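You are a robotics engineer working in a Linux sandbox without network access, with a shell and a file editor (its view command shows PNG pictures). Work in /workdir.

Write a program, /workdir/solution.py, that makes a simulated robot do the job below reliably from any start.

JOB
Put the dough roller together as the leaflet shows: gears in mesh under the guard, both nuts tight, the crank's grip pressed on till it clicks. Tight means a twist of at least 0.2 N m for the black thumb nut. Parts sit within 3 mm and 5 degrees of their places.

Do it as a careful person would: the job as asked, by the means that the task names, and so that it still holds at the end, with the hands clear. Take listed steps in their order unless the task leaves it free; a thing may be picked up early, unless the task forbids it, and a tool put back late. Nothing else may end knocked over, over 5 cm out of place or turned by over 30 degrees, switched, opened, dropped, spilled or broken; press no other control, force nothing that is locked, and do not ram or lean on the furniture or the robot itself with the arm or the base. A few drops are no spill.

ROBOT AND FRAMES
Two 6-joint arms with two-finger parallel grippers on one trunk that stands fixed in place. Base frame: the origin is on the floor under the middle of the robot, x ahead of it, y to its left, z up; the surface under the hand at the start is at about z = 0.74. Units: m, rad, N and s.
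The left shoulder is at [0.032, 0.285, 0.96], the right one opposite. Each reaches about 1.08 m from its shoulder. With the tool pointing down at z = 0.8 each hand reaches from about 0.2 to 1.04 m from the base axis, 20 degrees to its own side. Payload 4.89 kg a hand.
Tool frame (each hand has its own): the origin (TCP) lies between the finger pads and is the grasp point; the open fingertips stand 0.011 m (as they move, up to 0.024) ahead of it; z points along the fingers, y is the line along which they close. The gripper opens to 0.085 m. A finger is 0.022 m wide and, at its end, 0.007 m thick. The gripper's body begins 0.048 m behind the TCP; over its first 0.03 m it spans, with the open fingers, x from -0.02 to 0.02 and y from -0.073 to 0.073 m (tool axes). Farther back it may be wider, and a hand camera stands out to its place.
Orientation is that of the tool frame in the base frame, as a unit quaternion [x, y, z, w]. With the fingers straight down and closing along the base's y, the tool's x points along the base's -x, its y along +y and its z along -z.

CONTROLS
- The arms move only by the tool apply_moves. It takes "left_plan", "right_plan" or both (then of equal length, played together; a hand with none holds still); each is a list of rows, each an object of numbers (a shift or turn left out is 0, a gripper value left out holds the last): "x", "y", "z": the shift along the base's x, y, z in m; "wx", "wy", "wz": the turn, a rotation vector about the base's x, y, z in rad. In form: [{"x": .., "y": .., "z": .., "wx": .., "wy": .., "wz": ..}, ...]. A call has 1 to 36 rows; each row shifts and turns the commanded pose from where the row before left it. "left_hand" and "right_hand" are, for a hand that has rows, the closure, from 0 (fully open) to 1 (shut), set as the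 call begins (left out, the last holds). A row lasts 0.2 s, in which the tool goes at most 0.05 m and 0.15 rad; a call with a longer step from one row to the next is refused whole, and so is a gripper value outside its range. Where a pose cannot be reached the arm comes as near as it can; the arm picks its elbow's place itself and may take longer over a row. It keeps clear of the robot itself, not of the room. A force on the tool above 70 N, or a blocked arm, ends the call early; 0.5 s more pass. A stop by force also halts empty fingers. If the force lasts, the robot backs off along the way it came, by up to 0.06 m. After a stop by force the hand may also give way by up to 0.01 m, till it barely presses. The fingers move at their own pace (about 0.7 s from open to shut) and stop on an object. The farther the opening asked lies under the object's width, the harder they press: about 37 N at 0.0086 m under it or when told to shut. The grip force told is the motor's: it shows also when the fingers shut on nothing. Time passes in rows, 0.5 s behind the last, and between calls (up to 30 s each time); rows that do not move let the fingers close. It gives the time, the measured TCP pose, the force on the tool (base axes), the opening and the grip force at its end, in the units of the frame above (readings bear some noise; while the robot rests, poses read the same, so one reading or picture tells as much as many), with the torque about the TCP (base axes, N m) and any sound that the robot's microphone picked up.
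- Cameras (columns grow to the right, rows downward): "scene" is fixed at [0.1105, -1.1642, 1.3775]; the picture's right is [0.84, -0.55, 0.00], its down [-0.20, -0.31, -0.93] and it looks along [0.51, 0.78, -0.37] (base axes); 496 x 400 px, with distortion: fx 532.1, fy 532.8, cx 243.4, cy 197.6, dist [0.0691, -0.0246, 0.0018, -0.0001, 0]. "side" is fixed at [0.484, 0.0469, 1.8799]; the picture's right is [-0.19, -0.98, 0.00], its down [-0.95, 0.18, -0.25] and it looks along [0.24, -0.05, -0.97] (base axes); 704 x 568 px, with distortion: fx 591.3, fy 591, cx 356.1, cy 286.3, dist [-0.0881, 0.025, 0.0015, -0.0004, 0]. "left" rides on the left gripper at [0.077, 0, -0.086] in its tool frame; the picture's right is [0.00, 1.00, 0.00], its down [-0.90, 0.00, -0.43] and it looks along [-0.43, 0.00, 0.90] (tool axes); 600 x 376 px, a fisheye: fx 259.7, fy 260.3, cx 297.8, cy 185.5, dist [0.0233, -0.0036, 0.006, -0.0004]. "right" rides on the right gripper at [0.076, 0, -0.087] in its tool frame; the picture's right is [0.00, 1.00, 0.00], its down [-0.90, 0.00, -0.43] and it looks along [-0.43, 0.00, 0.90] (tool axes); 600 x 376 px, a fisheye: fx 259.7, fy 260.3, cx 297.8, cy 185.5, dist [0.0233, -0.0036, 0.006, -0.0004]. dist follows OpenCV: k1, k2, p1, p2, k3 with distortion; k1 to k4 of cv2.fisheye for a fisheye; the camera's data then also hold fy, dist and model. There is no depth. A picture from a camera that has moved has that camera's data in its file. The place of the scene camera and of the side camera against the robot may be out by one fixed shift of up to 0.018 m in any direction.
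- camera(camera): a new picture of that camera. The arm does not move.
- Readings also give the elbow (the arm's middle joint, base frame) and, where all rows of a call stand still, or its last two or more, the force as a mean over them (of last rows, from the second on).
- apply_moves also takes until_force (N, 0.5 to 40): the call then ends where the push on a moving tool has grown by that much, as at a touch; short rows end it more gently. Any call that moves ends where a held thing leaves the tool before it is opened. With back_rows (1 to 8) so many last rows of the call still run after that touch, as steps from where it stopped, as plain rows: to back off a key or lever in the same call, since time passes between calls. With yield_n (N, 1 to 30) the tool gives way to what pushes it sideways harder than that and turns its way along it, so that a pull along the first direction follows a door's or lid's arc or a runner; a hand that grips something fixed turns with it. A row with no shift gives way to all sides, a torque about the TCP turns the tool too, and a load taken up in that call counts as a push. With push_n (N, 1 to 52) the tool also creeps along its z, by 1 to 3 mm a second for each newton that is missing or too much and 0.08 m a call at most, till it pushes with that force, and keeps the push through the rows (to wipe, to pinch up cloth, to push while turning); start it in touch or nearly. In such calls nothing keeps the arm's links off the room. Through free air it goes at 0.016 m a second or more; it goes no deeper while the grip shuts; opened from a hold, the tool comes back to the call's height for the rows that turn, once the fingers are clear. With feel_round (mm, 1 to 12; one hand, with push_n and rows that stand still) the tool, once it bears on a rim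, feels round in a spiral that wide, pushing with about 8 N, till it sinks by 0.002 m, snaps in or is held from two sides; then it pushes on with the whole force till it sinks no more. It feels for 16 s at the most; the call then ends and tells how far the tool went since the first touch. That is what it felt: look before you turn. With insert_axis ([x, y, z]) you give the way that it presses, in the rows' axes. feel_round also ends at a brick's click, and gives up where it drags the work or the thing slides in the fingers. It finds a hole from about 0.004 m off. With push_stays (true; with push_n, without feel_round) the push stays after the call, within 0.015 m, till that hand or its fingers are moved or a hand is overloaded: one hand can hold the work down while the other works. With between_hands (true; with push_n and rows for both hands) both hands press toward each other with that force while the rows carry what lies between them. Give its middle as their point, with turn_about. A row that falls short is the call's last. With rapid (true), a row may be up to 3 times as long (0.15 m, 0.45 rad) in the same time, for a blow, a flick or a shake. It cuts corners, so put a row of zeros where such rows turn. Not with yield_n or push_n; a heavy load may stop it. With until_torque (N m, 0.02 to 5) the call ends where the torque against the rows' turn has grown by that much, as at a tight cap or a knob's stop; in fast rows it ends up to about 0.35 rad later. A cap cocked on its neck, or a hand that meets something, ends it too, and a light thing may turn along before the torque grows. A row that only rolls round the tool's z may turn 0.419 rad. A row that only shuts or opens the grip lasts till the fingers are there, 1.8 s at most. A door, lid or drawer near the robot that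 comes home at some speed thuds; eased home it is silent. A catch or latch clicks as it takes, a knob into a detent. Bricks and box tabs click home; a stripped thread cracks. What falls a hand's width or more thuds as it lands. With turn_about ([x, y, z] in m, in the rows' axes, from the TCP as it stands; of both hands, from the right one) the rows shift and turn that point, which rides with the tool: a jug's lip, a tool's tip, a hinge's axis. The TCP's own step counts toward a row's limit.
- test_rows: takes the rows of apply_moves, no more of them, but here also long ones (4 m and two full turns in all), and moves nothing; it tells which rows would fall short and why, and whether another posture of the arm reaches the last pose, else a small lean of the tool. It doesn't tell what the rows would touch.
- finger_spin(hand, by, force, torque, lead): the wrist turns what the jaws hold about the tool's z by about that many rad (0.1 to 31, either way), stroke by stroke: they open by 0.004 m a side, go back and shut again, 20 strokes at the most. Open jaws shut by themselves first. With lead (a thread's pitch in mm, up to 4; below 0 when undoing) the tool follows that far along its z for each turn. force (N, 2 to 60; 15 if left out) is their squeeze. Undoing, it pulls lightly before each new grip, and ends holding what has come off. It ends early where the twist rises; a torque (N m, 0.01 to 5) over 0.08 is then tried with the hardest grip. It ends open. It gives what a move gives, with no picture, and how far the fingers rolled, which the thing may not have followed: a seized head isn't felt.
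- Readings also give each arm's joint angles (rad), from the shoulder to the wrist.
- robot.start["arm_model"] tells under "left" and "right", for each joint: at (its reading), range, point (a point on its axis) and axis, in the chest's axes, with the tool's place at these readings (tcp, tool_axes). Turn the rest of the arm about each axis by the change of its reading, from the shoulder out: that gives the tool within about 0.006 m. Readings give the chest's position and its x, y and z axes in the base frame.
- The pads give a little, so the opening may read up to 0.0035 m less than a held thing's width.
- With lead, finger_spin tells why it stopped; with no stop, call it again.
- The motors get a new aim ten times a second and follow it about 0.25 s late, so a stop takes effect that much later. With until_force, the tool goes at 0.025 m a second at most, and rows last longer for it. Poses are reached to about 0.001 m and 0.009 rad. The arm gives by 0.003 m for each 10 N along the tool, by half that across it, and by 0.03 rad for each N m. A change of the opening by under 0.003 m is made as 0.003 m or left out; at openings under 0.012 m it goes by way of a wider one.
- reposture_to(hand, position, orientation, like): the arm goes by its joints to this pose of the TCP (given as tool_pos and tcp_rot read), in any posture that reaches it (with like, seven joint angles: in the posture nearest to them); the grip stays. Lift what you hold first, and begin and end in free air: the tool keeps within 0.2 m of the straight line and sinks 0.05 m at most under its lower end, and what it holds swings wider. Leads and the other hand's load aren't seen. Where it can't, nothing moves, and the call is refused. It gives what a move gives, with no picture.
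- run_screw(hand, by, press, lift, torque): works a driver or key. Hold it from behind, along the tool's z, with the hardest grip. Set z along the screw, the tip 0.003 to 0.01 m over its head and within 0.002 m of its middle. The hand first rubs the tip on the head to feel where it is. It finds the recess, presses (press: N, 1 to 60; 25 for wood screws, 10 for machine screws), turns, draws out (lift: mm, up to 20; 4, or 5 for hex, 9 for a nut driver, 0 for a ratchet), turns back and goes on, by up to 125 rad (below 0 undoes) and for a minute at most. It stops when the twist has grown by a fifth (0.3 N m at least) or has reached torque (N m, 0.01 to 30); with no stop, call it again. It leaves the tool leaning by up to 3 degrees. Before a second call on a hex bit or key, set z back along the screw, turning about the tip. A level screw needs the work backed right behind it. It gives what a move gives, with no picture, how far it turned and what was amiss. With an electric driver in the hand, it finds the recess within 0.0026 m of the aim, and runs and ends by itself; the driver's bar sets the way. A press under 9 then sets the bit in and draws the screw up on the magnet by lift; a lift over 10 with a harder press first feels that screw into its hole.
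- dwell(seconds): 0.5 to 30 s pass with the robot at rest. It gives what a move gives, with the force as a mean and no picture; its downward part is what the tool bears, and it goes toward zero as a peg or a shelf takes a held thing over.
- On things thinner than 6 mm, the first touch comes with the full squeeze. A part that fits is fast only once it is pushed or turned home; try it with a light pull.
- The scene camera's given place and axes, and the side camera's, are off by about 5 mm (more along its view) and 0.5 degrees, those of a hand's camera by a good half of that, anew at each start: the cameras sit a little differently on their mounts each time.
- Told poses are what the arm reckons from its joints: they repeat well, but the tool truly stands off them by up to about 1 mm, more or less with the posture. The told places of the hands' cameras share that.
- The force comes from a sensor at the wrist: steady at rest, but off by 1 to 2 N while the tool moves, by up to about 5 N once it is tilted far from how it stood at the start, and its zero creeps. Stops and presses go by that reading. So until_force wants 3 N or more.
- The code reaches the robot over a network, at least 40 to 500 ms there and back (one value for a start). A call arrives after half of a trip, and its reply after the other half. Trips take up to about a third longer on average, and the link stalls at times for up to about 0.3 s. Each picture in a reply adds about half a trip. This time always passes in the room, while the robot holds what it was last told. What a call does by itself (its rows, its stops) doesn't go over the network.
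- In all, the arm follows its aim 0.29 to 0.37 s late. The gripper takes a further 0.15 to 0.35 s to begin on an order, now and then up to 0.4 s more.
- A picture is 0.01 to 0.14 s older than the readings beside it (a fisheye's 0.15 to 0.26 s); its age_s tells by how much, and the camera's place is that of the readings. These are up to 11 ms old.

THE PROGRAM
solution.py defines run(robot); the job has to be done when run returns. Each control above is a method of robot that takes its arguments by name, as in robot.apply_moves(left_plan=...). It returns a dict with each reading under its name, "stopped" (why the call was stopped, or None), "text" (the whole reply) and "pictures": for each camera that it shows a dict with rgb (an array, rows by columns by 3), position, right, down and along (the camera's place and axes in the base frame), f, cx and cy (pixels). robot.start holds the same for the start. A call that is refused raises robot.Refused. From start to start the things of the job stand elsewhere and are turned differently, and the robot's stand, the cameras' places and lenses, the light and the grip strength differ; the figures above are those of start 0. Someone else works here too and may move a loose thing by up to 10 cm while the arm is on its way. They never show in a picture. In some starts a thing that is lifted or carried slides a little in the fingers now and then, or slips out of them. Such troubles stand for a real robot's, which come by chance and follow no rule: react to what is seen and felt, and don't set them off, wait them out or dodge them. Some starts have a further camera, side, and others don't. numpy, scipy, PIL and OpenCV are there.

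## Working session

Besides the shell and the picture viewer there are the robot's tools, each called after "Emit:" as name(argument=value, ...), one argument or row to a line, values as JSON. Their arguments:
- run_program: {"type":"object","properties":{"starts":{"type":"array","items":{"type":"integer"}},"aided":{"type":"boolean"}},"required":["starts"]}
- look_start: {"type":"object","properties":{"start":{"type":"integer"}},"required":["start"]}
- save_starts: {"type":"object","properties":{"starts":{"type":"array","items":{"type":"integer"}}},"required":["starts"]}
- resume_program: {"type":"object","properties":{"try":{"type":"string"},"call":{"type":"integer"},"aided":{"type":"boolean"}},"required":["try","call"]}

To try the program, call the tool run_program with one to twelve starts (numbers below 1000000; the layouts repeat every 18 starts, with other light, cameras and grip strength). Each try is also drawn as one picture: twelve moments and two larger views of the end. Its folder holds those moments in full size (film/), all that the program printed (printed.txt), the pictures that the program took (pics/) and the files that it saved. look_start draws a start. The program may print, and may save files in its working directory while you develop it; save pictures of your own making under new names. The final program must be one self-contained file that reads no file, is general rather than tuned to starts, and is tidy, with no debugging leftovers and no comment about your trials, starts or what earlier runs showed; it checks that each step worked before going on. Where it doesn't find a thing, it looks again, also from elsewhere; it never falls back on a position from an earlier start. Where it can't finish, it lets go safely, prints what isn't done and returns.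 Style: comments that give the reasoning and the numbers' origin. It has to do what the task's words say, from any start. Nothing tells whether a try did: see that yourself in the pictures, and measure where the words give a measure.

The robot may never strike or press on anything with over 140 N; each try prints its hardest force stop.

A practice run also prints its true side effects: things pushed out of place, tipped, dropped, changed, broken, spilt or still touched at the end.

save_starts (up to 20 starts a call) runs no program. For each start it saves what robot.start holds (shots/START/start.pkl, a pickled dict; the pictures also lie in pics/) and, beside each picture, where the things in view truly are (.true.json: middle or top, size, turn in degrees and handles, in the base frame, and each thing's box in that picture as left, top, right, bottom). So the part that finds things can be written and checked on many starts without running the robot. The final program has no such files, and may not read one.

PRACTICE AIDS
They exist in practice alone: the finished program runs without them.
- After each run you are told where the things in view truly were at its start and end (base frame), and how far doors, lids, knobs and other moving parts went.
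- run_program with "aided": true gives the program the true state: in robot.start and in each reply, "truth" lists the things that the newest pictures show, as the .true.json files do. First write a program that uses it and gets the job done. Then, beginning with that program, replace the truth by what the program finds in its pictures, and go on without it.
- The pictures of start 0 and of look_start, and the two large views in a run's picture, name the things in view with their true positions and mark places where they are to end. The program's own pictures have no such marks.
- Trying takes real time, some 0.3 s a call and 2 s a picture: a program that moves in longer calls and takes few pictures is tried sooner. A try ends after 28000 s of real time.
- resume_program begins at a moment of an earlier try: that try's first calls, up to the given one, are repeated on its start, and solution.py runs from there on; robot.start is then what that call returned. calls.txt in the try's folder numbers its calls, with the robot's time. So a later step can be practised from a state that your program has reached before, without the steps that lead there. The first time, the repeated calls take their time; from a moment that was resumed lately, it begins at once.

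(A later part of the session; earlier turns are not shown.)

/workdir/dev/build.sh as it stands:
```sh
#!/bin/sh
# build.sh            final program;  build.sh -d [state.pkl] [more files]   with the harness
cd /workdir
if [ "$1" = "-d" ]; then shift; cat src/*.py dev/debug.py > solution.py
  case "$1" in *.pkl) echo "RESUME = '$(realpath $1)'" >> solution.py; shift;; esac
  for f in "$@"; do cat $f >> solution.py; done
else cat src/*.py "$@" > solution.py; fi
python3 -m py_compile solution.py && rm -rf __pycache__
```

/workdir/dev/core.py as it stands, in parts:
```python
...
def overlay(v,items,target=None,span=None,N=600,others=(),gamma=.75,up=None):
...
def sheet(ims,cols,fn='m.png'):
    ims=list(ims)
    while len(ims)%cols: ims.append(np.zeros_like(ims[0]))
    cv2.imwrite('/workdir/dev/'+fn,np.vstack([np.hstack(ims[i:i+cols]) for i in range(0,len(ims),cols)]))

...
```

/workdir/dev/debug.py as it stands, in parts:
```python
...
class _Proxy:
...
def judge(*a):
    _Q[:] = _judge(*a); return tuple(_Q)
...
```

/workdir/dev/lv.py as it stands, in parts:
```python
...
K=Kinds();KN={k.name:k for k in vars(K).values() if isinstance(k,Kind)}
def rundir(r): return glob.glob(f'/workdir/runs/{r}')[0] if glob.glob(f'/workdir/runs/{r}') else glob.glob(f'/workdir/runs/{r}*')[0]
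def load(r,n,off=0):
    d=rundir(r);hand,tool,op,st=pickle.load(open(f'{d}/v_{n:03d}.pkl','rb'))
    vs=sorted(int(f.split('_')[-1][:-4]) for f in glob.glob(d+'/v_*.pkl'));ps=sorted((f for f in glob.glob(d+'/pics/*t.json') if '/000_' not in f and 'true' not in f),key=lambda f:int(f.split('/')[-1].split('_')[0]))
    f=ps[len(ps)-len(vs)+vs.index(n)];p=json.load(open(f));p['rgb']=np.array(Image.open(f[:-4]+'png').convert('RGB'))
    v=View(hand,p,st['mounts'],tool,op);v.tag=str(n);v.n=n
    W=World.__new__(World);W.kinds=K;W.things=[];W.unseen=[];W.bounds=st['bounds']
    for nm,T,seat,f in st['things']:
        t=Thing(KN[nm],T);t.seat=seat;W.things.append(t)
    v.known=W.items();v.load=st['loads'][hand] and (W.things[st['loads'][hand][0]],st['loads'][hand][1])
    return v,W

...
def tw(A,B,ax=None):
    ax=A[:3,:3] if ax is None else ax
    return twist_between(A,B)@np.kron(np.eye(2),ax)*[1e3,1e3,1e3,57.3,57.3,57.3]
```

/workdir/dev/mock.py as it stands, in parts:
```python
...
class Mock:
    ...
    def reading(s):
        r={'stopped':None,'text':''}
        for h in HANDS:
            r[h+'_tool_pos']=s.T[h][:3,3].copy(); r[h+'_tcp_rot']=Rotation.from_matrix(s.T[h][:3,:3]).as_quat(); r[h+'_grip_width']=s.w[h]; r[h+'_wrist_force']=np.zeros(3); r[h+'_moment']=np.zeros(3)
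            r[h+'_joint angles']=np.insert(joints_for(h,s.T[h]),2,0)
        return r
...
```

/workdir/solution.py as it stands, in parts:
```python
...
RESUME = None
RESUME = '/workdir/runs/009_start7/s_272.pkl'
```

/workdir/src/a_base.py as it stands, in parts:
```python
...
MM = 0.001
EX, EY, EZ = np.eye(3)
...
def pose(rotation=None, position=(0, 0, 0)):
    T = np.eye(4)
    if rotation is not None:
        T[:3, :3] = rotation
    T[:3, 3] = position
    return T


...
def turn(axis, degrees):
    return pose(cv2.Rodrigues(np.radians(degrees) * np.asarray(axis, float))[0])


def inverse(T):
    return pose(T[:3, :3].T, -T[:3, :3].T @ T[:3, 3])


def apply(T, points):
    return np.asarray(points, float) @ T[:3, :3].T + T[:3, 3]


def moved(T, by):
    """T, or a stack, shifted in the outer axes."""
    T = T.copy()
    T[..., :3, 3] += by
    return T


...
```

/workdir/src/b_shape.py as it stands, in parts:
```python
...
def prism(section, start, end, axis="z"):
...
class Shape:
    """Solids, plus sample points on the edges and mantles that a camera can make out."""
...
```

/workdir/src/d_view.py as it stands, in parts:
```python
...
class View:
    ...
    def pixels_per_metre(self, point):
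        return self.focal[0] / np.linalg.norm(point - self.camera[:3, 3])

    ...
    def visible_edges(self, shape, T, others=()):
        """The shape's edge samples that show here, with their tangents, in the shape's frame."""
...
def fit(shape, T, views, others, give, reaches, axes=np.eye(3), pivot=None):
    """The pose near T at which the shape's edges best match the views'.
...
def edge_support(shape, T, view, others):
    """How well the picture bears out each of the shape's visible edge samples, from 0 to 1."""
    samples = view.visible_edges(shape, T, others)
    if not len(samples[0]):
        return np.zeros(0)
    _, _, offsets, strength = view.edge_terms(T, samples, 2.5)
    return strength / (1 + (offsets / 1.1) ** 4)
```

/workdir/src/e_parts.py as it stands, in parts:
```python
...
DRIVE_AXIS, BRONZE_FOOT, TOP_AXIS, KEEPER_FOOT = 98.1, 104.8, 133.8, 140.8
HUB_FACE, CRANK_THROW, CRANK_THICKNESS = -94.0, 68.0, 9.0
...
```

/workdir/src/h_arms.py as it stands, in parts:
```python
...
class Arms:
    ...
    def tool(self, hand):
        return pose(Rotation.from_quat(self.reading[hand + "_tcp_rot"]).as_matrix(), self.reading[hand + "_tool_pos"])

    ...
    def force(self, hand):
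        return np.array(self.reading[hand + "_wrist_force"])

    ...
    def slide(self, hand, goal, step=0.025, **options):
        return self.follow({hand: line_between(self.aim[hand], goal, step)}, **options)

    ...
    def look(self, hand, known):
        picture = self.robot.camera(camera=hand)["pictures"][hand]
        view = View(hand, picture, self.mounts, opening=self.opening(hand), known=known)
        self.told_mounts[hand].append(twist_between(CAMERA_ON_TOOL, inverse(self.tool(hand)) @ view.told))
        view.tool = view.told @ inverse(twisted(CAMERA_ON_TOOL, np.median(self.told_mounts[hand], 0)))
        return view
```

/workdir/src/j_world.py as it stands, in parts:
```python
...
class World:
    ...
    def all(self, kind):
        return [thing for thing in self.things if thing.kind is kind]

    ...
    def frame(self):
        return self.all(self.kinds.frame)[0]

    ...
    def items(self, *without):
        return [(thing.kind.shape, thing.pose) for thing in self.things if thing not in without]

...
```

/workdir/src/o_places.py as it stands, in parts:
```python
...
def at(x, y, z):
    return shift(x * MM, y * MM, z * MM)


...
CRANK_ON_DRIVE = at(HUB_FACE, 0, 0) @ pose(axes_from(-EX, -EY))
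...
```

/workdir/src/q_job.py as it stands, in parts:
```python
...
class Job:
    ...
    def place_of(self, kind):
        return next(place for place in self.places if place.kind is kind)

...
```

View /workdir/dev/m.png

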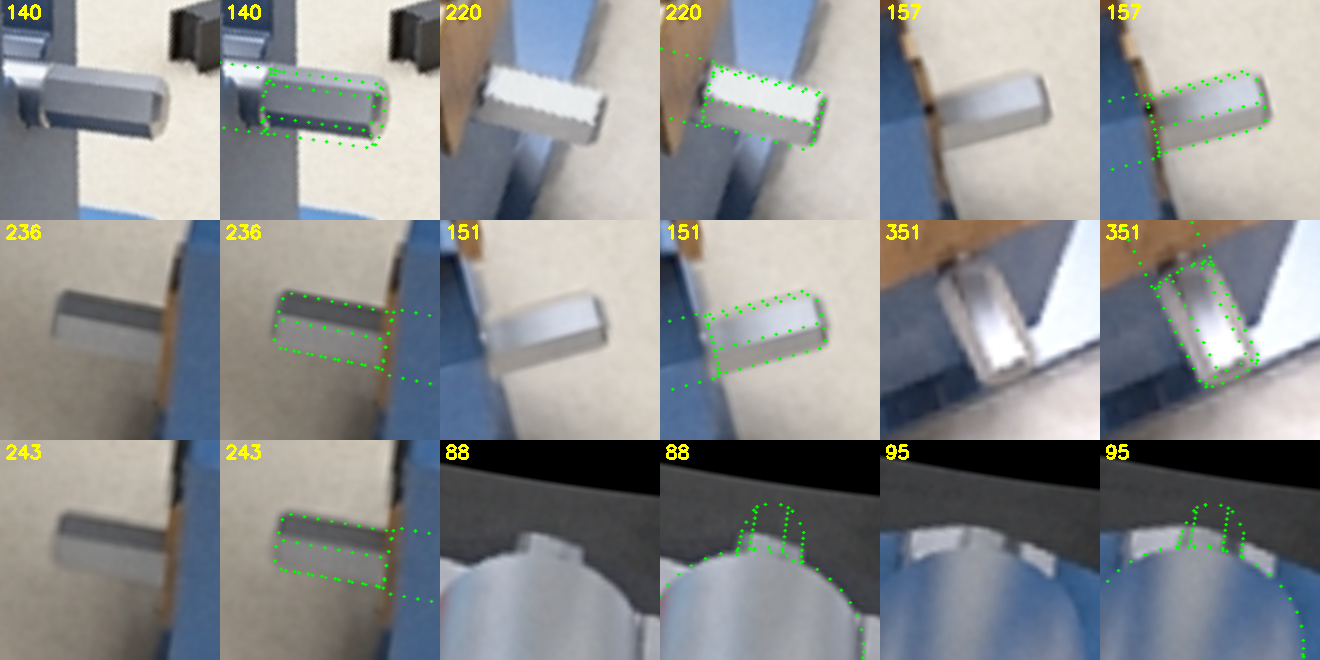

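```bash
cd /workdir && ls runs/004_start0 | tr '\n' ' '; sed -n 1,54p dev/exp1.py | cut -c1-220 | tail -32
```

```text
bronze_0.pkl bronze_0.png bronze_1.pkl bronze_1.png calls.txt crank_0.pkl crank_0.png crank_1.pkl crank_1.png crank_under.pkl crank_under.png film film.png grip_0.pkl grip_0.png grip_1.pkl grip_1.png grip_under.pkl grip_under.png guard_0.pkl guard_0.png guard_1.pkl guard_1.png keeper_0.pkl keeper_0.png keeper_1.pkl keeper_1.png long_0.pkl long_0.png long_1.pkl long_1.png nut_0.pkl nut_0.png nut_1.pkl nut_1.png nut_under.pkl nut_under.png pics plate_0.pkl plate_0.png plate_1.pkl plate_1.png printed.txt solution.py table_0.pkl table_0.png table_1.pkl table_1.png             n+=1
        send({h:P[1:]},**kw)
    def line(A,B,n): return [twisted(A,twist_between(A,B)*k/n) for k in range(1,n+1)]
    DOWN=turn(EY,180)
    for h,s in zip(HANDS,(1,-1)):
        jm(h,moved(tool(h),(0,0,1.13-tool(h)[2,3])));jm(h,shift(.4,s*.5,1.15)@DOWN)
    h='left';T0=shift(.7,.1,1.05)@DOWN;jm(h,T0)
    for k in range(25): send({h:[moved(aim[h],(.0002,0,0))]},rest=1,tag='tinyx')
    for k in range(15): send({h:[twisted(aim[h],np.array([0,0,0,.002,0,0]))]},rest=1,tag='tinyw')
    jm(h,T0)
    for k in range(6):
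        send({h:[moved(T0,(0,0,.02))]},tag='up');send({h:line(aim[h],T0,2)},tag='rep')
    for k in range(5): send({h:[aim[h]]},rest=3,tag='still')
    for k in range(20): send({h:[moved(aim[h],(0,0,-.002))]},rest=1,tag='down')
    rng=np.random.default_rng(0)
    for k in range(20):
        T=moved(T0,rng.uniform(-.001,.001,3));send({h:[moved(T,(0,0,.005))]},rest=0,tag='up5');send({h:[T]},tag='hop')
    jm(h,shift(.4,.5,1.15)@DOWN)
    f=[t for t in robot.start['truth'] if 'frame' in t['name']][0]
    F=shift(*f['centre'][:2],.74)@turn(EZ,f['yaw'])@shift(-.016)
    G={'left':shift(.082,.020,.160)@turn(EX,-20)@turn(EZ,-90)@DOWN,'right':shift(-.082,-.020,.160)@turn(EX,20)@turn(EZ,90)@DOWN}
    for h in HANDS:
        print(h,[joints_for(h,F@turn(EZ,a)@G[h]) for a in(0,45)])
        jm(h,F@G[h]@shift(0,0,-.2),**{h+'_hand':.6});jm(h,F@G[h]@shift(0,0,-.05));send({h:line(aim[h],F@G[h],5)},until_force=10)
    send({h:[aim[h]] for h in HANDS},rest=4,left_hand=1,right_hand=1,tag='shut')
    send({h:line(aim[h],moved(aim[h],(0,0,.012)),4) for h in HANDS},tag='lift')
    send({h:[moved(F@turn(EZ,a)@G[h],(-.001*a,0,.012)) for a in np.linspace(0,45,16)] for h in HANDS},tag='turn')
    send({h:line(aim[h],moved(aim[h],(0,0,-.012)),4) for h in HANDS},tag='lower')
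    send({h:[aim[h]] for h in HANDS},rest=4,left_hand=.6,right_hand=.6,tag='open')
    send({h:line(aim[h],aim[h]@shift(0,0,-.1),4) for h in HANDS})
    for t,_,r in log[-6:]: print(t,[(r[h+'_wrist_force'],r[h+'_moment'],r[h+'_grip_width']) for h in HANDS],r.get('heard'))
    pickle.dump(log,open('log.pkl','wb'))
```

```bash
cd /workdir && python3 - <<'EOF'
import cv2,numpy as np
ims=[]
for n in('crank_under','grip_under','nut_under'):
    im=cv2.imread(f'runs/004_start0/{n}.png');ims.append(cv2.resize(im[88:288,180:420],None,fx=2.2,fy=2.2,interpolation=cv2.INTER_CUBIC))
cv2.imwrite('dev/m.png',np.hstack(ims))
EOF
```

```text
(no output)
```

View /workdir/dev/m.png

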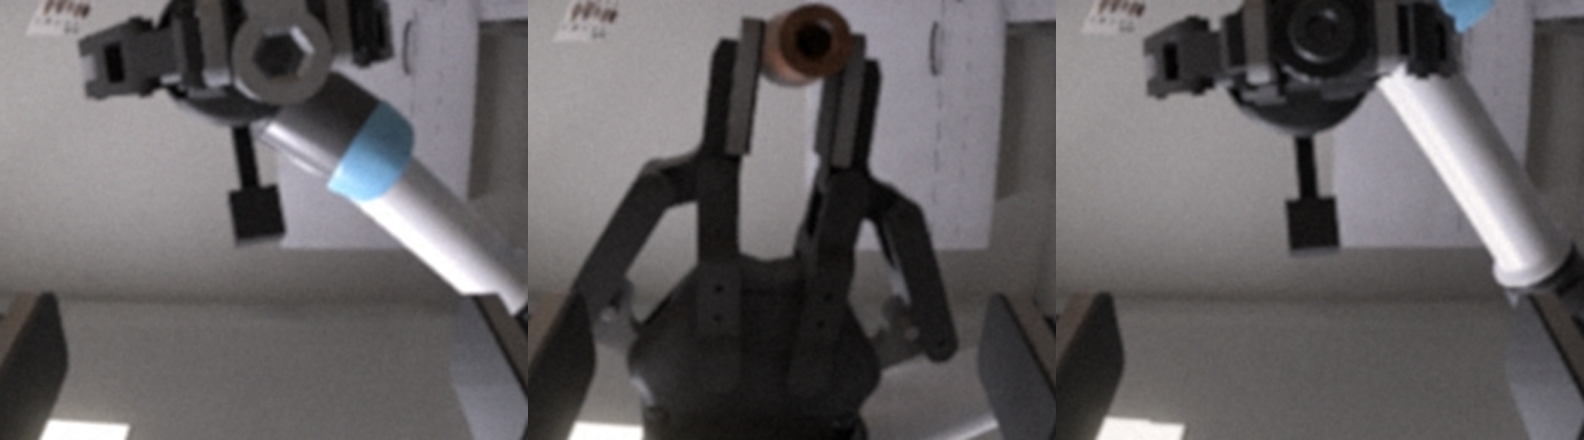

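```bash
cd /workdir && python3 - <<'EOF'
import cv2,numpy as np
im=cv2.imread(f'runs/004_start0/crank_under.png');im=(255*(im/255.)**.6).astype(np.uint8)
cv2.imwrite('dev/m.png',cv2.resize(im[20:150,260:360],None,fx=6,fy=6,interpolation=cv2.INTER_CUBIC))
EOF
cat > dev/x1.py <<'EOF'
def run(robot):
    J=Job(_Proxy(robot));a=J.arms;h='right';pl=J.place_of(J.kinds.crank);F=J.world.frame.pose
    tf=lambda off,r=0:F@at(0,0,DRIVE_AXIS)@turn(EX,r)@at(0,0,-DRIVE_AXIS)@moved(pl.seat,off)@inverse(J.mover.loads[h][1])
    def rep(tag):
        S=inverse(F)@a.tool(h)@J.mover.loads[h][1];print(tag,(S[:3,3]-pl.seat[:3,3])*1e3,a.force(h)@F[:3,:3],np.array(a.reading[h+'_moment'])@F[:3,:3],a.sounds)
    rep('start')
    for x in(-20,-18,-16,-14,-12,-10,-8,-6,-4,-2,0,2,4):
        a.slide(h,tf(x*MM*EX),.002);rep(x)
        if a.force(h)@F[:3,0]<-32:break
    J.mover.look(h)
EOF
python3 - <<'EOF'
import pickle
h,t,o,st=pickle.load(open('/workdir/runs/011_start7/v_432.pkl','rb'));pickle.dump(st,open('/workdir/runs/011_start7/s_432.pkl','wb'))
EOF
dev/build.sh -d runs/011_start7/s_432.pkl dev/x1.py; sed -n '1,2p;160p' runs/011_start7/calls.txt; tail -1 runs/011_start7/calls.txt
```

```text
1 2.0 s apply_moves
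2 3.7 s apply_moves
160 420.2 s camera
566 1698.4 s apply_moves
```

View /workdir/dev/m.png

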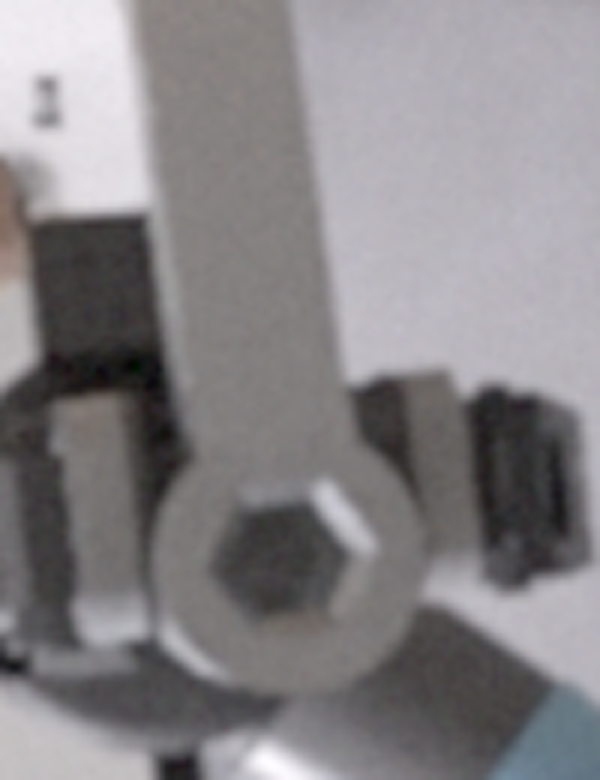

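Emit:
resume_program(
  try="011_start7",
  call=432,
)

```text
start 7: the program ran to its end; ended at 1467 s after 14 calls; force stops 0; side effects: dr crank is still touched; picture: runs/012_start7/film.png
truly, at the start (base frame, m): blue roller frame middle [0.613, 0.129, 0.833], turned 26.0 degrees; long drive roller middle [0.614, 0.44, 0.769], turned 63.0 degrees; short top roller middle [0.685, 0.424, 0.769], turned 65.0 degrees; top plate middle [0.527, -0.185, 0.76], turned -94.0 degrees; red gear guard middle [0.384, -0.102, 0.813], turned 165.0 degrees; bronze bearing block middle [0.39, -0.212, 0.758], turned -89.0 degrees; black keeper block middle [0.643, -0.147, 0.753], turned 171.0 degrees; white dough table middle [0.815, -0.18, 0.798], turned -82.0 degrees; bronze bearing block middle [0.385, 0.117, 0.758], turned -12.0 degrees; black keeper block middle [0.411, 0.055, 0.753], turned -132.0 degrees; white dough table middle [0.701, -0.366, 0.798], turned 24.0 degrees; roller crank middle [0.515, 0.345, 0.76], turned -170.0 degrees; black thumb nut middle [0.369, 0.219, 0.747], turned 170.0 degrees; black thumb nut middle [0.423, 0.266, 0.747], turned 66.0 degrees; walnut crank grip middle [0.393, 0.36, 0.751], turned -50.0 degrees; beech parts board middle [0.524, -0.23, 0.754], turned -94.0 degrees
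truly, at the end (base frame, m): blue roller frame middle [0.613, 0.129, 0.833], turned 26.0 degrees; long drive roller middle [0.596, 0.121, 0.838], turned -64.0 degrees; short top roller middle [0.606, 0.126, 0.874], turned 116.0 degrees; top plate middle [0.599, 0.122, 0.911], turned 26.0 degrees; red gear guard middle [0.694, 0.169, 0.828], turned 26.0 degrees; bronze bearing block middle [0.672, 0.158, 0.863], turned 26.0 degrees; black keeper block middle [0.672, 0.158, 0.894], turned -154.0 degrees; white dough table middle [0.573, 0.176, 0.813], turned -154.0 degrees; bronze bearing block middle [0.525, 0.086, 0.863], turned 26.0 degrees; black keeper block middle [0.525, 0.086, 0.894], turned 26.0 degrees; white dough table middle [0.625, 0.068, 0.813], turned 26.0 degrees; roller crank middle [0.494, 0.069, 0.805], turned 152.0 degrees; black thumb nut middle [0.516, 0.104, 0.922], turned 179.0 degrees; black thumb nut middle [0.681, 0.14, 0.922], turned 31.0 degrees; walnut crank grip middle [0.391, 0.359, 0.751], turned -118.0 degrees; beech parts board middle [0.524, -0.23, 0.754], turned -94.0 degrees
start [-23.94  -0.24   0.39] [-2.41 -0.83  0.5 ] [0.04 0.   0.12] []
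-20 [-20.36  -0.21   0.39] [-2.14 -0.29  0.5 ] [-0.01  0.03  0.05] []
-18 [-19.17   0.17   0.34] [-6.14  1.78  1.51] [-0.03  0.04  0.05] []
-16 [-18.9    0.48   0.34] [-7.79  1.14  1.11] [-0.01  0.05  0.07] []
-14 [-18.84   0.39   0.35] [-14.63   1.26   1.72] [-0.05  0.11  0.01] []
-12 [-17.51   0.46   0.29] [-17.72   1.1    2.32] [-0.    0.22  0.11] []
-10 [-16.59   0.35   0.04] [-19.51   1.08   2.12] [-0.03  0.24  0.11] []
-8 [-14.21   0.36   0.27] [-19.63  -0.53   2.42] [0.05 0.24 0.16] []
-6 [-13.77   0.37   0.12] [-21.64  -0.32   1.93] [0.04 0.25 0.14] []
-4 [-5.52  0.06  0.53] [-4.88  0.5   1.01] [0.06 0.14 0.18] []
-2 [-4.01  0.03  0.42] [-5.96  1.47  1.81] [0.06 0.21 0.21] []
0 [-2.04 -0.13  0.61] [-6.1   2.54  1.1 ] [-0.05  0.09  0.03] []
2 [-0.68  0.02  0.52] [-7.49  2.66  1.01] [-0.05  0.08  0.03] []
4 [1.33 0.03 0.42] [-7.47  0.88  2.01] [0.03 0.16 0.13] []
```

```bash
cd /workdir && python3 - <<'EOF'
exec(open('/workdir/dev/lv.py').read())
ims=[]
for r,n in(('011',432),('012',446)):
    v,W=load(r,n);t,T=v.load;t.pose=v.tool@T;F=W.frame;D=W.all(K.drive)[0];o=W.items(t)
    F.pose=fit(F.kind.shape,F.pose,[v],W.items(F),(3,3,.1,.02,.02,1),(5,3,2,1))
    U=fit(t.kind.shape,t.pose,[v],o,(6,2,2,5,5,5),(8,5,3,2,1,.7),F.pose[:3,:3],(0,0,.013));print(tw(t.pose,U,F.pose[:3,:3]),judge(t.kind,U,[v],o))
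    print(tw(F.pose@at(0,0,DRIVE_AXIS)@CRANK_ON_DRIVE,U,F.pose[:3,:3]))
    ims+=[overlay(v,[(t.kind.shape,U),(F.kind.shape,F.pose)],apply(F.pose,(-.112,0,.07)),.14,others=W.items(F,t),N=620)]
sheet(ims,2)
EOF
```

```text
[-0.86 -0.01  0.18 -0.02 -0.6  -0.09] (np.float64(0.4338565695326496), np.float64(80.75249464356457))
[-24.78  -0.78  -0.24   0.15  -0.96   0.  ]
[-7.56 -0.03  0.59 -3.13 -2.84  0.26] (np.float64(0.3701399677138896), np.float64(78.10580775508177))
[-6.21 -0.44  0.19 -3.03 -2.84  0.35]
```

View /workdir/dev/m.png

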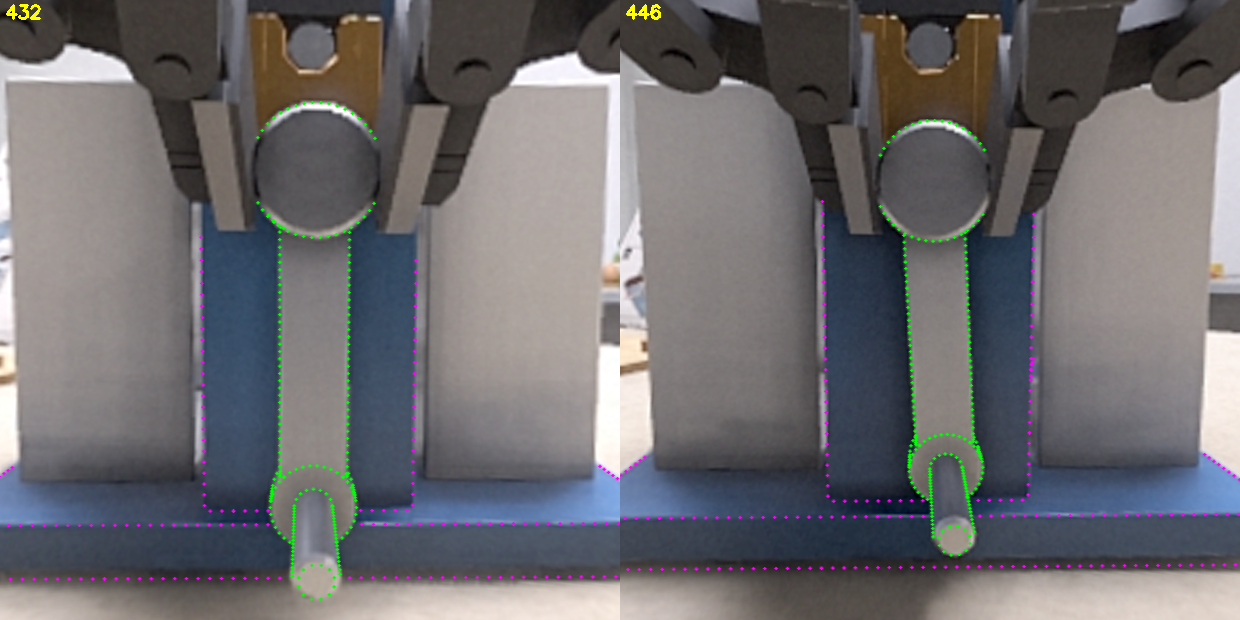

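```bash
cd /workdir && python3 - <<'EOF'
exec(open('/workdir/dev/lv.py').read())
corner=np.arange(6)*np.pi/3
HEX=Shape([prism(5.8*np.c_[np.cos(corner),np.sin(corner)],-113,HUB_FACE,'x')],step=1)
def roll(S): return np.degrees(np.arctan2(S[2,1],S[1,1]))
for r in('009_start7','011'):
  for f in sorted(glob.glob(rundir(r)+'/v_*.pkl')):
    n=int(f[-7:-4])
    if n<100 or n>430: continue
    v,W=load(r,n);D=W.all(K.drive)[0];F=W.frame
    if v.load: v.load[0].pose=v.tool@v.load[1]
    if v.pixels_per_metre(D.middle)<900: continue
    o=W.items(D);T0=F.pose@at(0,0,DRIVE_AXIS);out=[]
    P,_=v.visible_edges(D.kind.shape,T0,o);ng=(P[:,0]>.096).sum();nh=(P[:,0]<-.094).sum()
    if ng>60:
        rv=[fit(D.kind.shape,T0@turn(EX,a),[v],o,(1,1,1,5,.3,.3),(2,1.5,1,.7),T0[:3,:3]) for a in(-8,0,8)];T=max(rv,key=lambda U:judge(D.kind,U,[v],o)[1]);out+=['gear',ng,round(roll(inverse(F.pose)@T),1)]
    if nh>25:
        rv=[fit(HEX,T0@turn(EX,a),[v],o,(1,1,1,10,.3,.3),(2,1.5,1,.7),T0[:3,:3]) for a in(-8,0,8)];T=max(rv,key=lambda U:edge_support(HEX,U,v,o).sum());out+=['hex',nh,round(roll(inverse(F.pose)@T),1)]
    Tp=W.all(K.top)[0]
    if Tp.seat is not None and ng>30:
        T0=F.pose@at(0,0,TOP_AXIS);o=W.items(Tp);rv=[fit(Tp.kind.shape,T0@turn(EX,a),[v],o,(1,1,1,5,.3,.3),(2,1.5,1,.7),T0[:3,:3]) for a in(7,15,23)];T=max(rv,key=lambda U:judge(Tp.kind,U,[v],o)[1]);out+=['top',round(roll(inverse(F.pose)@T),1)]
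    if out:print(n,*out,end=' | ')
EOF
```

```text
100 gear 129 -5.0 hex 38 -5.4 | 116 gear 129 -7.4 | 120 gear 129 -2.1 | 125 gear 120 6.0 | 132 gear 129 -5.3 | 135 hex 37 -0.4 | 140 hex 44 -4.2 | 146 hex 36 -8.0 | 151 hex 36 -7.4 | 157 hex 32 -4.8 | 207 top 13.9 | 212 gear 61 -0.3 top 15.8 | 217 top 15.2 | 220 hex 40 -0.6 | 231 hex 34 -3.2 | 236 hex 35 -3.6 | 243 hex 35 -5.5 | 298 hex 26 -3.9 | 304 hex 29 -6.1 | 315 top 6.6 | 320 top 22.6 | 346 hex 44 -4.4 | 351 hex 44 -6.7 | 358 hex 40 -6.4 | 
```

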